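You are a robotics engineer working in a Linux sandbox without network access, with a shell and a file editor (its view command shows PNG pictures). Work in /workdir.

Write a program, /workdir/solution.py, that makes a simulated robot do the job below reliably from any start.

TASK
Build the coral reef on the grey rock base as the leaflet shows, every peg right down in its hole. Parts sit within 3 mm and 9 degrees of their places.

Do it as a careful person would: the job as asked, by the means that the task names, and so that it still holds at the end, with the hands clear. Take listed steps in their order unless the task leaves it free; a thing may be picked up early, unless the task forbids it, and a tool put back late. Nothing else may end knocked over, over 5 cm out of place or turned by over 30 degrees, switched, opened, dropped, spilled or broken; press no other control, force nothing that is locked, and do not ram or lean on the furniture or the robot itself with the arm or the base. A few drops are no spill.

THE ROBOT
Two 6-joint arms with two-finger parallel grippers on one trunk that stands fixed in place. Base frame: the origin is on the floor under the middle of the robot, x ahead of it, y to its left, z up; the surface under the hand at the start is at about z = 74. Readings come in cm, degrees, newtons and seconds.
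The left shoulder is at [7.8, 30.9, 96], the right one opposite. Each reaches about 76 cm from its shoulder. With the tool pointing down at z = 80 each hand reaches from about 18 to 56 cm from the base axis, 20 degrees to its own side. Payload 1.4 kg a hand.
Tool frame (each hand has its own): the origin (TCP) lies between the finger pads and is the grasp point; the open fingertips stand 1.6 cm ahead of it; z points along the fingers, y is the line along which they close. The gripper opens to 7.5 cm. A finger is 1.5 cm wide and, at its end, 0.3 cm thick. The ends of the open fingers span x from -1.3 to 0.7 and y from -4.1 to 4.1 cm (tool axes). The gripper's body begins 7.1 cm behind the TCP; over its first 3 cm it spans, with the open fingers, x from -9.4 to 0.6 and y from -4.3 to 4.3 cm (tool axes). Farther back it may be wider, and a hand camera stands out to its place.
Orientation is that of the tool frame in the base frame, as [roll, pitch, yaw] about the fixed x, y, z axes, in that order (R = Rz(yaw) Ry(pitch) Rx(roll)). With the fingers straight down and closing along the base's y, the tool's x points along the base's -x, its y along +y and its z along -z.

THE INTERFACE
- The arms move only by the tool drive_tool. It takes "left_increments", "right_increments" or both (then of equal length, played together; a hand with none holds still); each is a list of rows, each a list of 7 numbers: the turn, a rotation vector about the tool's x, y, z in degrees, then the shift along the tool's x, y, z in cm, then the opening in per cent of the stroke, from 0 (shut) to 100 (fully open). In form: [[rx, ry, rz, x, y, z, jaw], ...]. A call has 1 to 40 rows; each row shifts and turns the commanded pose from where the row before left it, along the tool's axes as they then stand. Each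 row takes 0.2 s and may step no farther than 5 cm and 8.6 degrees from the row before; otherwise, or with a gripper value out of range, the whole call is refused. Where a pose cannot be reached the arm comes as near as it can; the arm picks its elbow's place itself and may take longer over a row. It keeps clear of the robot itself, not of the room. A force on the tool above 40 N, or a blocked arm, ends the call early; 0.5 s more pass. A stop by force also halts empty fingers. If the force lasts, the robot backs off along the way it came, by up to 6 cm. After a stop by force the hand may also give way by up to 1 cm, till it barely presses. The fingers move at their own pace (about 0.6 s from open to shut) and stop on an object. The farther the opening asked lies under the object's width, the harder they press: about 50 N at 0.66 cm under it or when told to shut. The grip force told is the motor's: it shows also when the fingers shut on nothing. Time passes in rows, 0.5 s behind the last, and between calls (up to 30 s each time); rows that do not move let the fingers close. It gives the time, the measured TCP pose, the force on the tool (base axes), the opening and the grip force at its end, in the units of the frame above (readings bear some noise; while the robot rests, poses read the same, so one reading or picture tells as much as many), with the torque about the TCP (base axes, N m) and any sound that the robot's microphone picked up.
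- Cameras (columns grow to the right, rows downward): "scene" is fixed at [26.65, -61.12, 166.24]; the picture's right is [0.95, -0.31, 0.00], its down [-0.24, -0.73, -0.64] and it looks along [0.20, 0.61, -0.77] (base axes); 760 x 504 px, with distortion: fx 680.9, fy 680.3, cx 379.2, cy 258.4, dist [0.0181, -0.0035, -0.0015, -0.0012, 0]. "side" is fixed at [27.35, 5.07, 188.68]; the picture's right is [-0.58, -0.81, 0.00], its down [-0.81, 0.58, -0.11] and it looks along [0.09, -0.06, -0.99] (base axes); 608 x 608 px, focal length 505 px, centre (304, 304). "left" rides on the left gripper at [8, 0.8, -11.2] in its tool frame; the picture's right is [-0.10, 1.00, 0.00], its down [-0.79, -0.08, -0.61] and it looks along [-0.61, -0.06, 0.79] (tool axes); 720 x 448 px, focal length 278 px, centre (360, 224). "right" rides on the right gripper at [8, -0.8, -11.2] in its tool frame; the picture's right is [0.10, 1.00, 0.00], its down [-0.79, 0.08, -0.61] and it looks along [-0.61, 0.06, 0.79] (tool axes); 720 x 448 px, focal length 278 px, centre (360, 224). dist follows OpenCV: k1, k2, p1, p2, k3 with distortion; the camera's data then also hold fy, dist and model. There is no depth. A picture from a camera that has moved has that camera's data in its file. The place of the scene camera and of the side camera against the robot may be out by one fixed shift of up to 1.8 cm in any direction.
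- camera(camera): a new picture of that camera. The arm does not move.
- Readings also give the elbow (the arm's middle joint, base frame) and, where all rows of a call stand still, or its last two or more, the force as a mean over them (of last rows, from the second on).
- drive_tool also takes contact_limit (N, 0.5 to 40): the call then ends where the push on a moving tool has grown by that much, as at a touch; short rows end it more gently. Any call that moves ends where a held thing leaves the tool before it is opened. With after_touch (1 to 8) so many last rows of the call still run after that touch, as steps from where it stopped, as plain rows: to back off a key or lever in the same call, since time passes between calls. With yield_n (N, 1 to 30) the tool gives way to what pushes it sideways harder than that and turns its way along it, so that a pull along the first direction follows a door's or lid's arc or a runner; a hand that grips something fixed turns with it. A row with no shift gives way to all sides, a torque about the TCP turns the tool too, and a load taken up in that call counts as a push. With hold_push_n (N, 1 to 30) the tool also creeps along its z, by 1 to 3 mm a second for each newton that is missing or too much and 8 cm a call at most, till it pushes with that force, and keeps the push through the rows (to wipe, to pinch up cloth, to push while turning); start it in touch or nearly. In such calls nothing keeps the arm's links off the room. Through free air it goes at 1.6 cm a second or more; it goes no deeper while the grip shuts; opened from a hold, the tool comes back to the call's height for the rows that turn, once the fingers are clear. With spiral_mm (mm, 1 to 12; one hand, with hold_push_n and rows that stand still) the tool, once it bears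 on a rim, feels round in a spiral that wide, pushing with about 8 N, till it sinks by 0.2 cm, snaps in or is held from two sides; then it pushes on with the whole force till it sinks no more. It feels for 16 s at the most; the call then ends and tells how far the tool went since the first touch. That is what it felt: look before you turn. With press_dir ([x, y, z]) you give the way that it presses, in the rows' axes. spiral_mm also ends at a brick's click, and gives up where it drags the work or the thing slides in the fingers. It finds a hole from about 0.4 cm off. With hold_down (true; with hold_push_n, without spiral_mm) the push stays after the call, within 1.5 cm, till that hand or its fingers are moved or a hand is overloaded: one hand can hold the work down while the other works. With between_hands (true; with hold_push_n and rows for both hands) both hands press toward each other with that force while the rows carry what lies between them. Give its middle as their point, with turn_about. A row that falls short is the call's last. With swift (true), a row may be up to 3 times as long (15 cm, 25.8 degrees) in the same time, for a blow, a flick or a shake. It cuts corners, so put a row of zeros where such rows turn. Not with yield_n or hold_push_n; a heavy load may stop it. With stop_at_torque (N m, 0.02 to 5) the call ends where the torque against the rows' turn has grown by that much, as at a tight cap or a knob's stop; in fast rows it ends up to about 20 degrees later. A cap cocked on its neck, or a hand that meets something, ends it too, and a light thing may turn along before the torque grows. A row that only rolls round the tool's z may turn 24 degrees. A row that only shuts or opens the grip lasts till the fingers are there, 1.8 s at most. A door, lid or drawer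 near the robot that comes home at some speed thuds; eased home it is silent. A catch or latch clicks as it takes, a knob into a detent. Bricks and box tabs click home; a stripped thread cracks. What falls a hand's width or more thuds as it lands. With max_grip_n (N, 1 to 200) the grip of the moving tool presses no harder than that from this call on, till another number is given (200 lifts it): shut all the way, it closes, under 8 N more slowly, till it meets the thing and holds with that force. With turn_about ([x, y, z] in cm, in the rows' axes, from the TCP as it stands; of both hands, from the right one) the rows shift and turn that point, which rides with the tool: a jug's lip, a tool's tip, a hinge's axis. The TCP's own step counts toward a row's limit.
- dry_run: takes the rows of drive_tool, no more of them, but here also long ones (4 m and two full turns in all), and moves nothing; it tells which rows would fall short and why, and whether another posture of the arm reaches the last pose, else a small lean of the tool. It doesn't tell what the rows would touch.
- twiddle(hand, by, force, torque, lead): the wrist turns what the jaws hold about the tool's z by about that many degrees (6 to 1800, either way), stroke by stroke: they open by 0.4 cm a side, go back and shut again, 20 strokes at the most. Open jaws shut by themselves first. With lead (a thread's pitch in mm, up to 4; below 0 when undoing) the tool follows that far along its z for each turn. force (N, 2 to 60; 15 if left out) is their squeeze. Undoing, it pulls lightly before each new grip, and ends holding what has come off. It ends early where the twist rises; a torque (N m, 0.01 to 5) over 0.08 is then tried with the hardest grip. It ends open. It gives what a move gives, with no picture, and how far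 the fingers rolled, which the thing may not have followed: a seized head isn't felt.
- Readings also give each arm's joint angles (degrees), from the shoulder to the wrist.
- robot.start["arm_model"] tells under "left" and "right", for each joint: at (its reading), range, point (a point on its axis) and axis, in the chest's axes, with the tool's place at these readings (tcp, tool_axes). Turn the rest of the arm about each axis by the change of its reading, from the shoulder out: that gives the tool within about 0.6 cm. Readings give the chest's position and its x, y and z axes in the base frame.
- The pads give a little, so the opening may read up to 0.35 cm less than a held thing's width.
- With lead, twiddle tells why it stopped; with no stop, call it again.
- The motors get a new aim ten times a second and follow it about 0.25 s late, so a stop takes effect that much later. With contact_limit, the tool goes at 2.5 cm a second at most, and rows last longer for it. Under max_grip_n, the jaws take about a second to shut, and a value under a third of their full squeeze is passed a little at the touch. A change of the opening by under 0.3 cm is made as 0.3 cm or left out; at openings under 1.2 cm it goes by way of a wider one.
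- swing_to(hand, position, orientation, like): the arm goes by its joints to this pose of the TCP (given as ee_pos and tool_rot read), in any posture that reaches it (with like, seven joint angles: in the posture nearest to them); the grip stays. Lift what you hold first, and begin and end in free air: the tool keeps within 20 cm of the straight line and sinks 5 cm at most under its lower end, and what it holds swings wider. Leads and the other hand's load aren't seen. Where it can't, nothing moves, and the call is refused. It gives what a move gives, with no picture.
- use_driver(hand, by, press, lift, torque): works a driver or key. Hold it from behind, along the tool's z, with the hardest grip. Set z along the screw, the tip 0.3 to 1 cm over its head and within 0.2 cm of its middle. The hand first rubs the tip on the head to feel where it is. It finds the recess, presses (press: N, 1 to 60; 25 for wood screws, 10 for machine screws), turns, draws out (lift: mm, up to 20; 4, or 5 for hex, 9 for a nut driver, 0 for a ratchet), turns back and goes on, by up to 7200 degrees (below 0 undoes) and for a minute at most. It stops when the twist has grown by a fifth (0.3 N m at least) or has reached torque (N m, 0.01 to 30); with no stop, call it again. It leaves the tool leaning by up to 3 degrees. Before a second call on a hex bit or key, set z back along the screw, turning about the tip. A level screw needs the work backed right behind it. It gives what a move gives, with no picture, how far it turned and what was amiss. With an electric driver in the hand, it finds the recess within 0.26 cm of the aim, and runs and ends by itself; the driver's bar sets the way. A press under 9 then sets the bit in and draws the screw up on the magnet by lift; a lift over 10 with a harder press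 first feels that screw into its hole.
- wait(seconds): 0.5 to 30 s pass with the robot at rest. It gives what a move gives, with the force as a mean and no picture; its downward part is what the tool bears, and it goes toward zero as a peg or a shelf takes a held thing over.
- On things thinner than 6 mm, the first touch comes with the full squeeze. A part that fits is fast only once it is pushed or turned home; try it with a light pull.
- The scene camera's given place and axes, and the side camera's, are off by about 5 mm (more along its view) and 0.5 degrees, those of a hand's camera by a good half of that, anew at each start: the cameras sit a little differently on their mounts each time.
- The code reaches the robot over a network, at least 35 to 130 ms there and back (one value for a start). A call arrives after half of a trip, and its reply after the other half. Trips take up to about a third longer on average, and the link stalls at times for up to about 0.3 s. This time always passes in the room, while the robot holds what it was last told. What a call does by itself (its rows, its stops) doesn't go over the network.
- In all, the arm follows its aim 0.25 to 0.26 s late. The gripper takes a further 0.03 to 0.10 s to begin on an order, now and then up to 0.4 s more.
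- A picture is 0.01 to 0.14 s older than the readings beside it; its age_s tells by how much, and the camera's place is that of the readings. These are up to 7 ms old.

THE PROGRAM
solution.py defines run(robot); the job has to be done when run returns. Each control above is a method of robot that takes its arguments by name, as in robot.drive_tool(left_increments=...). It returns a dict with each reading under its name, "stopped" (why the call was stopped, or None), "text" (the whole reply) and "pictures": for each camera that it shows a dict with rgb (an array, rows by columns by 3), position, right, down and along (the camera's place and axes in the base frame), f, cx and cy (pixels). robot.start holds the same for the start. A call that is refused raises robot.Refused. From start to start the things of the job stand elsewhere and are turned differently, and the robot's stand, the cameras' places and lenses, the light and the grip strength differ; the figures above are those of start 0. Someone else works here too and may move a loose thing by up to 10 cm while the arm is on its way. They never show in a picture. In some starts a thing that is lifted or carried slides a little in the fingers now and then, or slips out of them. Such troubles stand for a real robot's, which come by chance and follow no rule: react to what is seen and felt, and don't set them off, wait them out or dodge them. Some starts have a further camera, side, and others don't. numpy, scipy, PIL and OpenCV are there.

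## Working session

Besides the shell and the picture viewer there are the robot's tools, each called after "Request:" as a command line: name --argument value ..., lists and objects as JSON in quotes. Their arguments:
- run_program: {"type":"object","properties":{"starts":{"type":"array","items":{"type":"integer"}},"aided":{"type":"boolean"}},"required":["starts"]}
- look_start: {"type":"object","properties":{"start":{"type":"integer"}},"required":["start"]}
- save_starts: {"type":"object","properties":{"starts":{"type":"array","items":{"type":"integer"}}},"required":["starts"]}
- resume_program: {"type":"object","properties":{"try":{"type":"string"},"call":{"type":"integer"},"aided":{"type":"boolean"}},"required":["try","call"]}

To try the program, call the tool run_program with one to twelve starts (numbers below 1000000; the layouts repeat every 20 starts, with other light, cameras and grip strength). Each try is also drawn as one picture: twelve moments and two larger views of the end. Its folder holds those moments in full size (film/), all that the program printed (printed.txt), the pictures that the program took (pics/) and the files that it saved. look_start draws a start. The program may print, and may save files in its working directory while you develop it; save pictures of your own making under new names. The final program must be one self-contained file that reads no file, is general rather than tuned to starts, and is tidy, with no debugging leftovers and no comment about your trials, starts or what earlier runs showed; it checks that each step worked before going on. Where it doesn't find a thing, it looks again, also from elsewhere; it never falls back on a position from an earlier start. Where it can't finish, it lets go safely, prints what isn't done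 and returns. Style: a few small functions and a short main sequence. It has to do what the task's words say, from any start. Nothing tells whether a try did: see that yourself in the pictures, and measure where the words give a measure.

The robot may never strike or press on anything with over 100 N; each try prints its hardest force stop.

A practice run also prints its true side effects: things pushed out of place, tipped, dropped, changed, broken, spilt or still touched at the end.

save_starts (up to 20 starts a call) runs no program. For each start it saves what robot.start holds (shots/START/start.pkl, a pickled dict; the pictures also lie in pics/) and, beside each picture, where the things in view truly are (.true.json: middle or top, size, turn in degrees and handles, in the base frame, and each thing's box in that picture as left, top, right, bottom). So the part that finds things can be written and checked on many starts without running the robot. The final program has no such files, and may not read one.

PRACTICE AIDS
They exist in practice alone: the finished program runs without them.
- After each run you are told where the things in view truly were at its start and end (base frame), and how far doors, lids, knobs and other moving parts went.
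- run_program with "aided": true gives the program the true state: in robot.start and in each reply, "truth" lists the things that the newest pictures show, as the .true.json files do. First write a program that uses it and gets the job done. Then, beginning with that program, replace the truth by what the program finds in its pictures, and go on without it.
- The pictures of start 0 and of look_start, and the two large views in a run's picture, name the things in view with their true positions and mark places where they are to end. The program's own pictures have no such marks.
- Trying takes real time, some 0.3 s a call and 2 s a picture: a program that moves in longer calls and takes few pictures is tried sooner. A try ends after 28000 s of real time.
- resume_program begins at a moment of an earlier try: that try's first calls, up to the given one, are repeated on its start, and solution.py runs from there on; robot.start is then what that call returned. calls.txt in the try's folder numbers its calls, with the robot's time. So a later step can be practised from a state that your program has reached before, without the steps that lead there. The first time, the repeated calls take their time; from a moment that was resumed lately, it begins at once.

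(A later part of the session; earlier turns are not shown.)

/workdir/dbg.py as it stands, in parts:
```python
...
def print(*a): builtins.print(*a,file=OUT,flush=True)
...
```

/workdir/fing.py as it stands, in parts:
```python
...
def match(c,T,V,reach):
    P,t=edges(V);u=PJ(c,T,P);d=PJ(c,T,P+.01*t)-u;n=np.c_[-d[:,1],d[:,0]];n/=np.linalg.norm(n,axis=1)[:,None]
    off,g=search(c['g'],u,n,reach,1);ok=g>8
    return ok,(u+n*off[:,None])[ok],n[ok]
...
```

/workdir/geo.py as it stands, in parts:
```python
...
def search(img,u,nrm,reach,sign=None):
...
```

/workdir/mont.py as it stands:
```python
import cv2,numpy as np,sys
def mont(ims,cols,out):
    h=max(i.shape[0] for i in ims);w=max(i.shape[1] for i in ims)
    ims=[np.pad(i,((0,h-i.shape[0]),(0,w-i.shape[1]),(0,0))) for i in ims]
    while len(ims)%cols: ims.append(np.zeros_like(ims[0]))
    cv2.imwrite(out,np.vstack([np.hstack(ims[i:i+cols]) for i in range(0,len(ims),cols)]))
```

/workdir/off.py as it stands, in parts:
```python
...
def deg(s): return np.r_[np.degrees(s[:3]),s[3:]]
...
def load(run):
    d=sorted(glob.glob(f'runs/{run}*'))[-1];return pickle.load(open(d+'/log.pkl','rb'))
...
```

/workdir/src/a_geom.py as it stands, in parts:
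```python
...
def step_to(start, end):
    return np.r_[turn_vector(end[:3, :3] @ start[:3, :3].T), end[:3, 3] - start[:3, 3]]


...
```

Request:
run_program --starts '[0,1,3,4,6,7,8,9,10,11,12,14]' --aided true

```text
start 0: the program ran to its end; ended at 738 s after 540 calls; force stops 0; side effects: none; picture: runs/009_start0/film.png
truly, at the start (base frame, cm): rock base middle [49.7, 11.5, 76.6], turned -91.0 degrees; cup coral middle [53.8, 38.9, 77.6], turned -61.0 degrees; tube sponge middle [53.9, 45.9, 79.0], turned -106.0 degrees; tube sponge middle [52.9, -23.1, 79.0], turned -91.0 degrees; staghorn coral middle [45.3, 39.0, 79.1], turned -66.0 degrees; staghorn coral middle [53.0, -16.1, 79.1], turned -76.0 degrees; sea fan middle [44.5, -16.0, 79.1], turned -81.0 degrees; brain coral middle [45.2, 32.0, 77.9], turned -91.0 degrees; sea urchin middle [45.4, 46.0, 77.7], turned -111.0 degrees; sea anemone middle [44.6, -9.0, 77.8], turned -116.0 degrees; plate coral middle [44.5, -23.0, 78.0], turned -71.0 degrees; rock pillar middle [53.7, 31.9, 78.1], turned -76.0 degrees; rock pillar middle [53.1, -9.1, 78.1], turned -121.0 degrees; rock ledge middle [63.9, 11.2, 77.1], turned -91.0 degrees
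truly, at the end (base frame, cm): rock base middle [49.8, 11.5, 76.6], turned -91.0 degrees; cup coral middle [52.9, 11.4, 79.0], turned -89.0 degrees; tube sponge middle [52.4, 23.2, 80.4], turned -91.0 degrees; tube sponge middle [52.0, -0.4, 80.4], turned -92.0 degrees; staghorn coral middle [53.0, 17.5, 86.9], turned -90.0 degrees; staghorn coral middle [53.0, 5.5, 86.9], turned -90.0 degrees; sea fan middle [53.0, 11.4, 86.9], turned -90.0 degrees; brain coral middle [46.1, 20.7, 79.3], turned -90.0 degrees; sea urchin middle [45.3, 14.6, 79.1], turned -90.0 degrees; sea anemone middle [45.2, 8.4, 79.2], turned -91.0 degrees; plate coral middle [45.9, 2.2, 79.4], turned -91.0 degrees; rock pillar middle [53.0, 16.9, 79.5], turned -91.0 degrees; rock pillar middle [52.9, 5.9, 79.5], turned -91.0 degrees; rock ledge middle [53.0, 11.4, 82.7], turned -90.0 degrees; reef ware board middle [56.4, 11.3, 75.3], turned -91.0 degrees

start 1: the program ran to its end; ended at 717 s after 550 calls; force stops 0; side effects: none; picture: runs/009_start1/film.png
truly, at the start (base frame, cm): rock base middle [50.0, 13.8, 76.6], turned -89.0 degrees; cup coral middle [53.3, 41.3, 77.6], turned -59.0 degrees; tube sponge middle [53.2, 48.3, 79.0], turned -104.0 degrees; tube sponge middle [54.2, -20.7, 79.0], turned -89.0 degrees; staghorn coral middle [44.8, 41.1, 79.1], turned -64.0 degrees; staghorn coral middle [54.1, -13.7, 79.1], turned -74.0 degrees; sea fan middle [45.6, -13.9, 79.1], turned -79.0 degrees; brain coral middle [44.9, 34.1, 77.9], turned -89.0 degrees; sea urchin middle [44.7, 48.1, 77.7], turned -109.0 degrees; sea anemone middle [45.5, -6.9, 77.8], turned -114.0 degrees; plate coral middle [45.8, -20.9, 78.0], turned -69.0 degrees; rock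 pillar middle [53.4, 34.3, 78.1], turned -74.0 degrees; rock pillar middle [54.0, -6.7, 78.1], turned -119.0 degrees; rock ledge middle [64.2, 13.9, 77.1], turned -89.0 degrees
truly, at the end (base frame, cm): rock base middle [50.1, 13.8, 76.6], turned -89.0 degrees; cup coral middle [53.3, 13.7, 79.0], turned -87.0 degrees; tube sponge middle [52.3, 25.5, 80.4], turned -88.0 degrees; tube sponge middle [52.7, 2.0, 80.4], turned -90.0 degrees; staghorn coral middle [53.3, 19.8, 86.9], turned -89.0 degrees; staghorn coral middle [53.5, 7.8, 86.9], turned -89.0 degrees; sea fan middle [53.3, 13.8, 86.9], turned -89.0 degrees; brain coral middle [46.2, 22.9, 79.3], turned -89.0 degrees; sea urchin middle [45.5, 16.7, 79.1], turned -89.0 degrees; sea anemone middle [45.6, 10.5, 79.2], turned -89.0 degrees; plate coral middle [46.5, 4.4, 79.4], turned -91.0 degrees; rock pillar middle [53.2, 19.2, 79.5], turned -89.0 degrees; rock pillar middle [53.4, 8.3, 79.5], turned -89.0 degrees; rock ledge middle [53.4, 13.8, 82.7], turned -89.0 degrees; reef ware board middle [56.7, 13.8, 75.3], turned -89.0 degrees

start 3: the program ran to its end; ended at 671 s after 531 calls; force stops 1, the hardest at 42 N; side effects: none; picture: runs/009_start3/film.png
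truly, at the start (base frame, cm): rock base middle [50.6, 11.9, 76.6], turned -90.0 degrees; cup coral middle [54.2, 39.4, 77.6], turned -60.0 degrees; tube sponge middle [54.2, 46.4, 79.0], turned -105.0 degrees; tube sponge middle [54.4, -22.6, 79.0], turned -90.0 degrees; staghorn coral middle [45.7, 39.3, 79.1], turned -65.0 degrees; staghorn coral middle [54.4, -15.6, 79.1], turned -75.0 degrees; sea fan middle [45.9, -15.7, 79.1], turned -80.0 degrees; brain coral middle [45.7, 32.3, 77.9], turned -90.0 degrees; sea urchin middle [45.7, 46.3, 77.7], turned -110.0 degrees; sea anemone middle [45.9, -8.7, 77.8], turned -115.0 degrees; plate coral middle [45.9, -22.7, 78.0], turned -70.0 degrees; rock pillar middle [54.2, 32.4, 78.1], turned -75.0 degrees; rock pillar middle [54.4, -8.6, 78.1], turned -120.0 degrees; rock ledge middle [64.8, 11.9, 77.1], turned -90.0 degrees
truly, at the end (base frame, cm): rock base middle [50.6, 11.9, 76.6], turned -90.0 degrees; cup coral middle [53.9, 11.8, 79.0], turned -88.0 degrees; tube sponge middle [53.0, 23.6, 80.4], turned -90.0 degrees; tube sponge middle [53.1, 0.0, 80.4], turned -92.0 degrees; staghorn coral middle [53.8, 17.7, 86.9], turned -89.0 degrees; staghorn coral middle [53.9, 5.7, 86.9], turned -89.0 degrees; sea fan middle [53.8, 11.8, 86.9], turned -89.0 degrees; brain coral middle [46.8, 21.1, 79.3], turned -90.0 degrees; sea urchin middle [45.7, 46.3, 77.7], turned -110.0 degrees; sea anemone middle [46.1, 8.8, 79.2], turned -90.0 degrees; plate coral middle [46.9, 2.5, 79.4], turned -90.0 degrees; rock pillar middle [53.8, 17.3, 79.5], turned -90.0 degrees; rock pillar middle [53.9, 6.3, 79.5], turned -90.0 degrees; rock ledge middle [53.8, 11.8, 82.7], turned -89.0 degrees; reef ware board middle [57.3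, 11.9, 75.3], turned -90.0 degrees

start 4: the program ran to its end; ended at 686 s after 538 calls; force stops 0; side effects: none; picture: runs/009_start4/film.png
truly, at the start (base frame, cm): rock base middle [50.3, 12.3, 76.6], turned -89.0 degrees; cup coral middle [53.8, 39.8, 77.6], turned -59.0 degrees; tube sponge middle [53.7, 46.8, 79.0], turned -104.0 degrees; tube sponge middle [54.3, -22.2, 79.0], turned -89.0 degrees; staghorn coral middle [45.3, 39.7, 79.1], turned -64.0 degrees; staghorn coral middle [54.3, -15.2, 79.1], turned -74.0 degrees; sea fan middle [45.8, -15.3, 79.1], turned -79.0 degrees; brain coral middle [45.3, 32.7, 77.9], turned -89.0 degrees; sea urchin middle [45.2, 46.7, 77.7], turned -109.0 degrees; sea anemone middle [45.7, -8.3, 77.8], turned -114.0 degrees; plate coral middle [45.9, -22.3, 78.0], turned -69.0 degrees; rock pillar middle [53.8, 32.8, 78.1], turned -74.0 degrees; rock pillar middle [54.2, -8.2, 78.1], turned -119.0 degrees; rock ledge middle [64.5, 12.4, 77.1], turned -89.0 degrees
truly, at the end (base frame, cm): rock base middle [50.3, 12.3, 76.6], turned -89.0 degrees; cup coral middle [53.5, 12.3, 79.0], turned -88.0 degrees; tube sponge middle [52.7, 24.1, 80.4], turned -89.0 degrees; tube sponge middle [52.9, 0.5, 80.4], turned -90.0 degrees; staghorn coral middle [53.5, 18.4, 86.9], turned -89.0 degrees; staghorn coral middle [53.6, 6.4, 86.9], turned -90.0 degrees; sea fan middle [53.6, 12.4, 86.9], turned -89.0 degrees; brain coral middle [46.5, 21.5, 79.3], turned -89.0 degrees; sea urchin middle [45.8, 15.3, 79.1], turned -89.0 degrees; sea anemone middle [45.9, 9.1, 79.2], turned -89.0 degrees; plate coral middle [46.7, 2.9, 79.4], turned -89.0 degrees; rock pillar middle [53.5, 17.8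, 79.5], turned -89.0 degrees; rock pillar middle [53.6, 6.8, 79.5], turned -89.0 degrees; rock ledge middle [53.5, 12.4, 82.7], turned -90.0 degrees; reef ware board middle [57.0, 12.3, 75.3], turned -89.0 degrees

start 6: the program ran to its end; ended at 729 s after 541 calls; force stops 0; side effects: none; picture: runs/009_start6/film.png
truly, at the start (base frame, cm): rock base middle [49.5, 12.9, 76.6], turned -90.0 degrees; cup coral middle [53.4, 40.3, 77.6], turned -60.0 degrees; tube sponge middle [53.4, 47.3, 79.0], turned -105.0 degrees; tube sponge middle [52.9, -21.7, 79.0], turned -90.0 degrees; staghorn coral middle [44.9, 40.3, 79.1], turned -65.0 degrees; staghorn coral middle [53.0, -14.7, 79.1], turned -75.0 degrees; sea fan middle [44.5, -14.7, 79.1], turned -80.0 degrees; brain coral middle [44.8, 33.3, 77.9], turned -90.0 degrees; sea urchin middle [44.9, 47.3, 77.7], turned -110.0 degrees; sea anemone middle [44.5, -7.7, 77.8], turned -115.0 degrees; plate coral middle [44.5, -21.7, 78.0], turned -70.0 degrees; rock pillar middle [53.3, 33.3, 78.1], turned -75.0 degrees; rock pillar middle [53.0, -7.7, 78.1], turned -120.0 degrees; rock ledge middle [63.7, 12.7, 77.1], turned -90.0 degrees
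truly, at the end (base frame, cm): rock base middle [49.5, 12.9, 76.6], turned -90.0 degrees; cup coral middle [52.7, 12.8, 79.0], turned -89.0 degrees; tube sponge middle [52.0, 24.6, 80.4], turned -91.0 degrees; tube sponge middle [51.9, 1.0, 80.4], turned -92.0 degrees; staghorn coral middle [52.7, 18.9, 86.9], turned -90.0 degrees; staghorn coral middle [52.7, 6.9, 86.9], turned -91.0 degrees; sea fan middle [52.8, 12.9, 86.9], turned -90.0 degrees; brain coral middle [45.8, 22.1, 79.3], turned -90.0 degrees; sea urchin middle [45.1, 15.9, 79.1], turned -90.0 degrees; sea anemone middle [45.0, 9.8, 79.2], turned -90.0 degrees; plate coral middle [45.6, 3.5, 79.4], turned -92.0 degrees; rock pillar middle [52.7, 18.3, 79.5], turned -90.0 degrees; rock pillar middle [52.7, 7.3, 79.5], turned -90.0 degrees; rock ledge middle [52.8, 12.9, 82.7], turned -90.0 degrees; reef ware board middle [56.2, 12.8, 75.3], turned -90.0 degrees

start 7: the program ran to its end; ended at 683 s after 544 calls; force stops 0; side effects: none; picture: runs/009_start7/film.png
truly, at the start (base frame, cm): rock base middle [49.1, 12.1, 76.6], turned -91.0 degrees; cup coral middle [53.2, 39.4, 77.6], turned -61.0 degrees; tube sponge middle [53.4, 46.4, 79.0], turned -106.0 degrees; tube sponge middle [52.3, -22.6, 79.0], turned -91.0 degrees; staghorn coral middle [44.7, 39.6, 79.1], turned -66.0 degrees; staghorn coral middle [52.4, -15.6, 79.1], turned -76.0 degrees; sea fan middle [43.9, -15.4, 79.1], turned -81.0 degrees; brain coral middle [44.6, 32.6, 77.9], turned -91.0 degrees; sea urchin middle [44.9, 46.6, 77.7], turned -111.0 degrees; sea anemone middle [44.0, -8.4, 77.8], turned -116.0 degrees; plate coral middle [43.8, -22.4, 78.0], turned -71.0 degrees; rock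 pillar middle [53.1, 32.4, 78.1], turned -76.0 degrees; rock pillar middle [52.5, -8.6, 78.1], turned -121.0 degrees; rock ledge middle [63.3, 11.8, 77.1], turned -91.0 degrees
truly, at the end (base frame, cm): rock base middle [49.2, 12.1, 76.6], turned -91.0 degrees; cup coral middle [52.4, 12.0, 79.0], turned -90.0 degrees; tube sponge middle [51.8, 23.8, 80.4], turned -91.0 degrees; tube sponge middle [51.4, 0.2, 80.4], turned -92.0 degrees; staghorn coral middle [52.4, 18.0, 86.9], turned -90.0 degrees; staghorn coral middle [52.3, 6.0, 86.9], turned -91.0 degrees; sea fan middle [52.4, 12.0, 86.9], turned -90.0 degrees; brain coral middle [45.5, 21.3, 79.3], turned -91.0 degrees; sea urchin middle [44.7, 15.2, 79.1], turned -90.0 degrees; sea anemone middle [44.6, 9.0, 79.2], turned -91.0 degrees; plate coral middle [45.2, 2.8, 79.4], turned -92.0 degrees; rock pillar middle [52.4, 17.5, 79.5], turned -91.0 degrees; rock pillar middle [52.3, 6.5, 79.5], turned -91.0 degrees; rock ledge middle [52.3, 12.0, 82.7], turned -90.0 degrees; reef ware board middle [55.8, 11.9, 75.3], turned -91.0 degrees

start 8: the program ran to its end; ended at 703 s after 539 calls; force stops 0; side effects: none; picture: runs/009_start8/film.png
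truly, at the start (base frame, cm): rock base middle [49.8, 14.2, 76.6], turned -89.0 degrees; cup coral middle [53.0, 41.7, 77.6], turned -59.0 degrees; tube sponge middle [52.8, 48.7, 79.0], turned -104.0 degrees; tube sponge middle [54.2, -20.3, 79.0], turned -89.0 degrees; staghorn coral middle [44.5, 41.5, 79.1], turned -64.0 degrees; staghorn coral middle [54.1, -13.3, 79.1], turned -74.0 degrees; sea fan middle [45.6, -13.5, 79.1], turned -79.0 degrees; brain coral middle [44.6, 34.5, 77.9], turned -89.0 degrees; sea urchin middle [44.3, 48.5, 77.7], turned -109.0 degrees; sea anemone middle [45.4, -6.5, 77.8], turned -114.0 degrees; plate coral middle [45.8, -20.5, 78.0], turned -69.0 degrees; rock pillar middle [53.1, 34.7, 78.1], turned -74.0 degrees; rock pillar middle [53.9, -6.3, 78.1], turned -119.0 degrees; rock ledge middle [64.0, 14.4, 77.1], turned -89.0 degrees
truly, at the end (base frame, cm): rock base middle [49.9, 14.2, 76.6], turned -89.0 degrees; cup coral middle [53.1, 14.2, 79.0], turned -87.0 degrees; tube sponge middle [52.1, 25.9, 80.4], turned -88.0 degrees; tube sponge middle [52.5, 2.4, 80.4], turned -90.0 degrees; staghorn coral middle [52.9, 20.1, 86.9], turned -88.0 degrees; staghorn coral middle [53.3, 8.1, 86.9], turned -89.0 degrees; sea fan middle [53.1, 14.1, 86.9], turned -88.0 degrees; brain coral middle [45.9, 23.3, 79.3], turned -88.0 degrees; sea urchin middle [45.3, 17.1, 79.1], turned -88.0 degrees; sea anemone middle [45.4, 11.0, 79.2], turned -88.0 degrees; plate coral middle [46.3, 4.7, 79.4], turned -90.0 degrees; rock pillar middle [52.9, 19.6, 79.5], turned -89.0 degrees; rock pillar middle [53.2, 8.7, 79.5], turned -89.0 degrees; rock ledge middle [53.1, 14.1, 82.7], turned -88.0 degrees; reef ware board middle [56.5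, 14.3, 75.3], turned -89.0 degrees

start 9: the program ran to its end; ended at 674 s after 526 calls; force stops 0; side effects: none; picture: runs/009_start9/film.png
truly, at the start (base frame, cm): rock base middle [49.7, 12.0, 76.6], turned -91.0 degrees; cup coral middle [53.9, 39.4, 77.6], turned -61.0 degrees; tube sponge middle [54.1, 46.4, 79.0], turned -106.0 degrees; tube sponge middle [52.7, -22.6, 79.0], turned -91.0 degrees; staghorn coral middle [45.4, 39.6, 79.1], turned -66.0 degrees; staghorn coral middle [52.8, -15.6, 79.1], turned -76.0 degrees; sea fan middle [44.3, -15.4, 79.1], turned -81.0 degrees; brain coral middle [45.3, 32.6, 77.9], turned -91.0 degrees; sea urchin middle [45.6, 46.6, 77.7], turned -111.0 degrees; sea anemone middle [44.5, -8.4, 77.8], turned -116.0 degrees; plate coral middle [44.2, -22.4, 78.0], turned -71.0 degrees; rock pillar middle [53.8, 32.4, 78.1], turned -76.0 degrees; rock pillar middle [53.0, -8.6, 78.1], turned -121.0 degrees; rock ledge middle [63.9, 11.7, 77.1], turned -91.0 degrees
truly, at the end (base frame, cm): rock base middle [49.7, 12.0, 76.6], turned -91.0 degrees; cup coral middle [53.0, 11.9, 79.0], turned -91.0 degrees; tube sponge middle [52.4, 23.7, 80.4], turned -92.0 degrees; tube sponge middle [51.9, 0.1, 80.4], turned -93.0 degrees; staghorn coral middle [53.0, 17.8, 86.9], turned -91.0 degrees; staghorn coral middle [52.9, -15.6, 79.1], turned -78.0 degrees; sea fan middle [52.8, 11.8, 86.9], turned -91.0 degrees; brain coral middle [46.1, 21.4, 79.3], turned -91.0 degrees; sea urchin middle [45.3, 15.1, 79.1], turned -91.0 degrees; sea anemone middle [45.1, 9.0, 79.2], turned -91.0 degrees; plate coral middle [45.8, 2.8, 79.4], turned -91.0 degrees; rock pillar middle [53.0, 17.4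, 79.5], turned -91.0 degrees; rock pillar middle [52.8, 6.4, 79.5], turned -91.0 degrees; rock ledge middle [52.8, 11.8, 82.7], turned -91.0 degrees; reef ware board middle [56.4, 11.8, 75.3], turned -91.0 degrees

start 10: the program ran to its end; ended at 694 s after 531 calls; force stops 0; side effects: none; picture: runs/009_start10/film.png
truly, at the start (base frame, cm): rock base middle [49.1, 12.1, 76.6], turned -90.0 degrees; cup coral middle [52.7, 39.6, 77.6], turned -60.0 degrees; tube sponge middle [52.7, 46.6, 79.0], turned -105.0 degrees; tube sponge middle [53.0, -22.4, 79.0], turned -90.0 degrees; staghorn coral middle [44.2, 39.6, 79.1], turned -65.0 degrees; staghorn coral middle [53.0, -15.4, 79.1], turned -75.0 degrees; sea fan middle [44.5, -15.4, 79.1], turned -80.0 degrees; brain coral middle [44.2, 32.6, 77.9], turned -90.0 degrees; sea urchin middle [44.2, 46.6, 77.7], turned -110.0 degrees; sea anemone middle [44.4, -8.4, 77.8], turned -115.0 degrees; plate coral middle [44.5, -22.5, 78.0], turned -70.0 degrees; rock pillar middle [52.7, 32.6, 78.1], turned -75.0 degrees; rock pillar middle [52.9, -8.4, 78.1], turned -120.0 degrees; rock ledge middle [63.3, 12.1, 77.1], turned -90.0 degrees
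truly, at the end (base frame, cm): rock base middle [49.2, 12.1, 76.6], turned -90.0 degrees; cup coral middle [52.4, 12.1, 79.0], turned -88.0 degrees; tube sponge middle [51.5, 23.8, 80.4], turned -90.0 degrees; tube sponge middle [51.7, 0.3, 80.4], turned -91.0 degrees; staghorn coral middle [52.3, 18.2, 86.9], turned -89.0 degrees; staghorn coral middle [52.5, 6.2, 86.9], turned -90.0 degrees; sea fan middle [52.3, 12.2, 86.9], turned -89.0 degrees; brain coral middle [45.3, 21.3, 79.3], turned -89.0 degrees; sea urchin middle [44.7, 15.1, 79.1], turned -89.0 degrees; sea anemone middle [44.7, 9.0, 79.2], turned -90.0 degrees; plate coral middle [45.4, 2.8, 79.4], turned -90.0 degrees; rock pillar middle [52.3, 17.6, 79.5], turned -90.0 degrees; rock pillar middle [52.4, 6.6, 79.5], turned -90.0 degrees; rock ledge middle [52.4, 12.2, 82.7], turned -89.0 degrees; reef ware board middle [55.8, 12.1, 75.3], turned -90.0 degrees

start 11: the program ran to its end; ended at 705 s after 535 calls; force stops 0; side effects: none; picture: runs/009_start11/film.png
truly, at the start (base frame, cm): rock base middle [49.4, 11.7, 76.6], turned -89.0 degrees; cup coral middle [52.6, 39.3, 77.6], turned -59.0 degrees; tube sponge middle [52.5, 46.3, 79.0], turned -104.0 degrees; tube sponge middle [53.7, -22.7, 79.0], turned -89.0 degrees; staghorn coral middle [44.1, 39.1, 79.1], turned -64.0 degrees; staghorn coral middle [53.6, -15.7, 79.1], turned -74.0 degrees; sea fan middle [45.1, -15.9, 79.1], turned -79.0 degrees; brain coral middle [44.2, 32.1, 77.9], turned -89.0 degrees; sea urchin middle [44.0, 46.1, 77.7], turned -109.0 degrees; sea anemone middle [45.0, -8.9, 77.8], turned -114.0 degrees; plate coral middle [45.2, -22.9, 78.0], turned -69.0 degrees; rock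 pillar middle [52.7, 32.3, 78.1], turned -74.0 degrees; rock pillar middle [53.4, -8.7, 78.1], turned -119.0 degrees; rock ledge middle [63.6, 11.9, 77.1], turned -89.0 degrees
truly, at the end (base frame, cm): rock base middle [49.4, 11.7, 76.6], turned -89.0 degrees; cup coral middle [52.6, 11.7, 79.0], turned -88.0 degrees; tube sponge middle [51.6, 23.6, 80.4], turned -89.0 degrees; tube sponge middle [52.1, -0.1, 80.4], turned -91.0 degrees; staghorn coral middle [52.5, 17.7, 86.9], turned -88.0 degrees; staghorn coral middle [52.8, 5.8, 86.9], turned -89.0 degrees; sea fan middle [52.6, 11.8, 86.9], turned -89.0 degrees; brain coral middle [45.5, 20.9, 79.3], turned -89.0 degrees; sea urchin middle [44.9, 14.7, 79.1], turned -89.0 degrees; sea anemone middle [44.9, 8.6, 79.2], turned -89.0 degrees; plate coral middle [45.8, 2.3, 79.4], turned -89.0 degrees; rock pillar middle [52.5, 17.2, 79.5], turned -89.0 degrees; rock pillar middle [52.7, 6.2, 79.5], turned -89.0 degrees; rock ledge middle [52.6, 11.7, 82.7], turned -88.0 degrees; reef ware board middle [56.1, 11.8, 75.3], turned -89.0 degrees

start 12: the program ran to its end; ended at 695 s after 540 calls; force stops 0; side effects: none; picture: runs/009_start12/film.png
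truly, at the start (base frame, cm): rock base middle [50.8, 13.0, 76.6], turned -90.0 degrees; cup coral middle [54.5, 40.5, 77.6], turned -60.0 degrees; tube sponge middle [54.5, 47.5, 79.0], turned -105.0 degrees; tube sponge middle [54.5, -21.5, 79.0], turned -90.0 degrees; staghorn coral middle [46.0, 40.5, 79.1], turned -65.0 degrees; staghorn coral middle [54.5, -14.5, 79.1], turned -75.0 degrees; sea fan middle [46.0, -14.5, 79.1], turned -80.0 degrees; brain coral middle [46.0, 33.5, 77.9], turned -90.0 degrees; sea urchin middle [46.0, 47.5, 77.7], turned -110.0 degrees; sea anemone middle [46.0, -7.5, 77.8], turned -115.0 degrees; plate coral middle [46.0, -21.5, 78.0], turned -70.0 degrees; rock pillar middle [54.5, 33.5, 78.1], turned -75.0 degrees; rock pillar middle [54.5, -7.5, 78.1], turned -120.0 degrees; rock ledge middle [65.0, 13.0, 77.1], turned -90.0 degrees
truly, at the end (base frame, cm): rock base middle [50.8, 13.1, 76.6], turned -90.0 degrees; cup coral middle [54.0, 13.0, 79.0], turned -89.0 degrees; tube sponge middle [53.2, 24.8, 80.4], turned -90.0 degrees; tube sponge middle [53.3, 1.2, 80.4], turned -91.0 degrees; staghorn coral middle [53.9, 19.0, 86.9], turned -89.0 degrees; staghorn coral middle [54.1, 7.1, 86.9], turned -91.0 degrees; sea fan middle [54.0, 13.1, 86.9], turned -89.0 degrees; brain coral middle [47.1, 22.3, 79.3], turned -90.0 degrees; sea urchin middle [46.3, 16.1, 79.1], turned -90.0 degrees; sea anemone middle [46.3, 9.9, 79.2], turned -90.0 degrees; plate coral middle [47.0, 3.7, 79.4], turned -90.0 degrees; rock pillar middle [54.0, 18.5, 79.5], turned -90.0 degrees; rock pillar middle [54.1, 7.5, 79.5], turned -90.0 degrees; rock ledge middle [54.0, 13.1, 82.7], turned -89.0 degrees; reef ware board middle [57.5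, 13.0, 75.3], turned -90.0 degrees

start 14: the program ran to its end; ended at 712 s after 543 calls; force stops 0; side effects: none; picture: runs/009_start14/film.png
truly, at the start (base frame, cm): rock base middle [48.9, 12.6, 76.6], turned -90.0 degrees; cup coral middle [52.4, 40.0, 77.6], turned -60.0 degrees; tube sponge middle [52.3, 47.0, 79.0], turned -105.0 degrees; tube sponge middle [52.9, -21.9, 79.0], turned -90.0 degrees; staghorn coral middle [43.9, 40.0, 79.1], turned -65.0 degrees; staghorn coral middle [52.8, -15.0, 79.1], turned -75.0 degrees; sea fan middle [44.3, -15.0, 79.1], turned -80.0 degrees; brain coral middle [43.9, 33.0, 77.9], turned -90.0 degrees; sea urchin middle [43.8, 47.0, 77.7], turned -110.0 degrees; sea anemone middle [44.3, -8.0, 77.8], turned -115.0 degrees; plate coral middle [44.4, -22.0, 78.0], turned -70.0 degrees; rock pillar middle [52.4, 33.0, 78.1], turned -75.0 degrees; rock pillar middle [52.8, -7.9, 78.1], turned -120.0 degrees; rock ledge middle [63.1, 12.6, 77.1], turned -90.0 degrees
truly, at the end (base frame, cm): rock base middle [48.9, 12.6, 76.6], turned -90.0 degrees; cup coral middle [52.1, 12.5, 79.0], turned -88.0 degrees; tube sponge middle [51.3, 24.3, 80.4], turned -90.0 degrees; tube sponge middle [51.5, 0.8, 80.4], turned -91.0 degrees; staghorn coral middle [52.1, 18.5, 86.9], turned -90.0 degrees; staghorn coral middle [52.2, 6.6, 86.9], turned -89.0 degrees; sea fan middle [52.2, 12.6, 86.9], turned -90.0 degrees; brain coral middle [45.1, 21.7, 79.3], turned -89.0 degrees; sea urchin middle [44.4, 15.6, 79.1], turned -89.0 degrees; sea anemone middle [44.4, 9.4, 79.2], turned -90.0 degrees; plate coral middle [45.2, 3.2, 79.4], turned -91.0 degrees; rock pillar middle [52.1, 18.0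, 79.5], turned -90.0 degrees; rock pillar middle [52.2, 7.0, 79.5], turned -90.0 degrees; rock ledge middle [52.2, 12.6, 82.7], turned -90.0 degrees; reef ware board middle [55.6, 12.6, 75.3], turned -90.0 degrees
```

```bash
cd /workdir
grep -E "STOP|TEXT|LOST" runs/009*/out.txt | cut -c1-260; echo; sed -n '/^sea urchin/,/^brain/p' runs/009_start3/out.txt | cut -c1-220; echo;  sed -n '/^staghorn coral right/,/^sea urchin/p' runs/009_start9/out.txt | cut -c1-220
python3 - <<'EOF'
import re,glob,numpy as np
for f in sorted(glob.glob('runs/009*/out.txt')):
    for l in open(f):
        if re.match('[a-z]',l): cur=l.split('[')[0]
        m=re.search(r'look (\d+) (lift|over|hover) .*true-est \[(.*?)\] yaw (\S+) tilt (\d+) \(est (\S+)\)',l)
        if m and 'ledge' not in cur:
            e=np.array(m[3].split(),float)
            if np.linalg.norm(e)>.28 or abs(float(m[4]))>3 or abs(int(m[5])-float(m[6]))>3.2: print(f[9:16],cur,m[1],m[2],e,m[4],m[5],m[6])
EOF
```

```text
runs/009_start3/out.txt:  STOP 393 drive_tool stopped in row 3 (left hand): the force on the tool passed its limit at 42 N (the readings are from after the stop); the commanded pose is now the measured one | time: 499.5 left_ee_pos: [46.42, 50.13, 81.98] left_
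runs/009_start3/out.txt:   LOST sea urchin
runs/009_start9/out.txt:  STOP 359 drive_tool stopped in row 3 (right hand): the held thing left the tool; the commanded pose is now the measured one | time: 463.3 left_ee_pos: [33.44, 41.59, 97.81] left_tool_rot: [-177.5, 10.0, -179.0] left_force: [0.9, 0.5, 
runs/009_start9/out.txt:   LOST staghorn coral

sea urchin left [ 0.   25.    0.    2.17  0.   50.71  2.  ] t 477.2 call 382
   look 77 above l True 238 0.81 innov [-0.55 -0.13 -0.02  0.05 -0.29  0.02] 
   look 78 pre l True 187 0.80 innov [-0.18 -0.    0.13 -0.04 -0.08  0.02] 
   at 392 F [-12.6, 11.2, 32.1] w 5.47 aim-read [ -3.9  -13.51  -8.51] off [ 6.15 -2.21  2.13  0.58  2.68  2.08]
  STOP 393 drive_tool stopped in row 3 (left hand): the force on the tool passed its limit at 42 N (the readings are from after the stop); the commanded pose is now the measured one | time: 499.5 left_ee_pos: [46.42, 50.
   look 79 shut l True 165 0.74 innov [-0.01 -0.41  0.43  0.07  0.26  0.21] 
   shut 397 F [-8.5, 3.5, 22.4] w 0.0 aim-read [-0.98 -2.77 -4.13] off [ 1.33 -2.35  1.38  0.58  1.23  2.63]
   lift 404 F [1.2, 0.2, -0.6] w 0.0 aim-read [0.31 0.89 1.35] off [-1.55  0.56 -0.48 -0.07 -0.68  2.47]
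   look 80 lift l True 245 0.82 innov [-0.29  0.25 -0.17 -0.07 -0.26 -0.16] true-est [ 0.14  1.05 -2.27] yaw 0.8 tilt 0 (est 2.0)
   look 81 over l True 213 0.85 innov [-0.01 -0.08 -0.04  0.04 -0.04 -0.04] true-est [ 0.   31.98 -5.63] yaw -19.5 tilt 0 (est 2.0)
   LOST sea urchin
[{'name': 'sea urchin', 'centre': [45.7, 46.3, 77.7], 'size': [3.9, 3.8, 4.6], 'yaw': -110.0, 'tilt': 0, 'foot_top_z': [75.4, 80.0]}]
brain coral left [-30.    25.     0.     1.53   0.    56.18   2.  ] t 522.0 call 411

staghorn coral right [75.   45.    0.    0.85  0.   18.55  2.  ] t 430.2 call 339
   look 69 above r True 94 0.66 innov [ 0.8  -0.42 -0.4   0.21 -0.01  0.43] 
   look 70 pre r True 76 0.81 innov [ 0.32  0.02 -0.07  0.03  0.1   0.05] 
   at 349 F [-0.8, -0.4, 0.1] w 4.48 aim-read [ 0.07  0.16 -0.14] off [-0.1   0.34 -0.18 -0.1  -0.02 -0.15]
   look 71 shut r True 65 0.72 innov [ 0.02 -0.08  0.15 -0.01  0.12  0.  ] 
   shut 354 F [-3.5, 0.4, -1.0] w 4.12 aim-read [-0.03  0.11  0.25] off [-0.21 -0.08  0.23  0.06  0.06 -0.28]
  STOP 359 drive_tool stopped in row 3 (right hand): the held thing left the tool; the commanded pose is now the measured one | time: 463.3 left_ee_pos: [33.44, 41.59, 97.81] left_tool_rot: [-177.5, 10.0, -179.0] left_fo
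   lift 359 F [1.0, 0.7, 1.9] w 0.0 aim-read [0. 0. 0.] off [ 2.69 -0.13 -0.11  0.07  0.41  6.25]
   look 72 lift r True 115 0.57 innov [ 0.22  0.14 -0.12 -0.02  0.02  0.05] true-est [-0.05 -0.21 -6.22] yaw -1.6 tilt 3 (est 2.8)
   look 73 over r True 105 0.81 innov [-0.43 -0.21 -0.06 -0.02 -0.04 -0.01] true-est [ 0.31 11.94 -4.27] yaw -0.3 tilt 0 (est 0.8)
   LOST staghorn coral
[{'name': 'staghorn coral', 'centre': [53.0, 17.8, 86.9], 'size': [3.7, 2.6, 7.4], 'yaw': -91.0, 'tilt': 0, 'foot_top_z': [83.2, 90.6]}, {'name': 'staghorn coral', 'centre': [52.8, -15.6, 79.1], 'size': [3.7, 2.6, 7.4], 
sea urchin left [ 0.   25.    0.    2.17  0.   47.68  2.  ] t 471.6 call 365
start0/ plate coral right  104 lift [ 0.25 -0.14  0.05] -0.1 2 0.7
start0/ plate coral right  105 over [ 0.17 -0.24  0.09] -0.0 2 0.4
start1/ sea urchin left  81 over [-0.18 -0.16  0.18] 0.2 0 0.2
start1/ sea urchin left  83 hover [-0.15 -0.18  0.17] 0.2 0 0.2
start1/ sea anemone right  96 lift [ 0.06 -0.03  0.1 ] 1.6 7 1.0
start1/ sea anemone right  97 over [-0.1  -0.03  0.19] 1.5 7 0.2
start1/ sea anemone right  99 hover [-0.09 -0.04  0.11] 1.8 7 0.3
start14 tube sponge left  29 lift [-0.27 -0.13 -0.03] -0.1 0 0.4
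start14 sea fan left  56 lift [ 0.2  -0.2  -0.02] 1.0 1 0.4
start14 sea urchin left  81 over [-0.19 -0.19  0.12] 0.3 1 0.2
start14 plate coral right  104 lift [ 0.34 -0.15  0.01] -1.0 2 0.6
start3/ sea urchin left  80 lift [ 0.14  1.05 -2.27] 0.8 0 2.0
start3/ sea urchin left  81 over [ 0.   31.98 -5.63] -19.5 0 2.0
start4/ cup coral left  5 lift [ 0.31 -0.16  0.06] -0.1 1 0.2
start4/ tube sponge left  29 lift [ 0.28 -0.1  -0.06] -1.1 1 0.7
start4/ tube sponge right  37 lift [-0.27 -0.11 -0.08] -0.8 1 1.0
start4/ staghorn coral left  64 lift [ 0.28  0.04 -0.03] 0.1 1 0.5
start6/ cup coral left  5 lift [ 0.21 -0.19  0.04] 0.0 1 0.5
start6/ rock pillar right  21 lift [-0.21 -0.19  0.04] -1.0 1 0.6
start6/ staghorn coral right  72 lift [-0.29 -0.08 -0.01] 0.0 1 0.9
start7/ plate coral right  104 lift [ 0.27 -0.13  0.12] -2.1 3 0.8
start8/ staghorn coral left  75 hover [-0.   -0.28 -0.06] -0.1 0 0.5
start8/ sea urchin left  81 over [-0.16 -0.11  0.21] 0.4 4 0.3
start8/ sea urchin left  83 hover [-0.19 -0.1   0.22] 0.2 4 0.2
start8/ plate coral right  105 over [ 0.08 -0.28  0.1 ] -0.9 2 0.4
start8/ plate coral right  107 hover [ 0.02 -0.27  0.08] -1.0 2 0.4
start9/ staghorn coral right  72 lift [-0.05 -0.21 -6.22] -1.6 3 2.8
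start9/ staghorn coral right  73 over [ 0.31 11.94 -4.27] -0.3 0 0.8
start9/ sea urchin left  79 over [-0.27  0.04  0.16] 0.2 1 0.3
start9/ sea urchin left  81 hover [-0.2   0.04  0.23] 0.1 2 0.4
```

```bash
cd /workdir && sed -n '380,398p' runs/009_start3/calls.txt | tr '\n' ';'; python3 - <<'EOF'
exec(open('off.py').read())
L=load('009_start3');ims=[]
for i in (77,78,79):
    l=L[i];print(l['call'],l['time'],np.degrees(l['q']),l['force'],l['tool'][:3,3],deg(step_to(l['read'],l['aim'])),l['others'][0][1][:3,3]);ims.append(l['rgb'][::-1,::-1,::-1])
L=load('009_start9')
for i in (70,71,72): ims.append(L[i]['rgb'][::-1,::-1,::-1])
mont(ims,2,'v/a.png')
EOF
```

```text
380 475.2 s camera;381 477.2 s drive_tool;382 481.1 s drive_tool;383 482.3 s drive_tool;384 485.7 s drive_tool;385 487.5 s drive_tool;386 487.5 s camera;387 489.1 s drive_tool;388 489.2 s camera;389 491.8 s drive_tool;390 493.9 s drive_tool;391 496.1 s drive_tool;392 498.2 s drive_tool;393 499.5 s drive_tool;394 501.0 s drive_tool;395 502.6 s drive_tool;396 504.1 s drive_tool;397 504.2 s camera;398 505.7 s drive_tool;386 487.5 [-29.9  35.   86.5  41.1  70.2 -48.8] [0.0, 0.7, 0.7] [46.87 50.31 85.89] [-1.25 -0.07  1.56 -1.39 -4.16 -1.71] [ 33.03 -41.99  97.91]
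388 489.1 [-30.1  38.4  89.2  34.7  70.4 -49. ] [0.8, 0.7, 0.4] [47.05 50.74 82.51] [-1.07  0.14  1.69 -1.65 -4.23 -1.72] [ 33.03 -41.99  97.91]
397 504.1 [-27.   33.  102.3  23.4  71.4 -43. ] [-8.5, 3.5, 22.4] [45.99 47.77 81.44] [-4.63  3.74 -2.3  -0.98 -2.77 -4.13] [ 33.03 -41.99  97.91]
```

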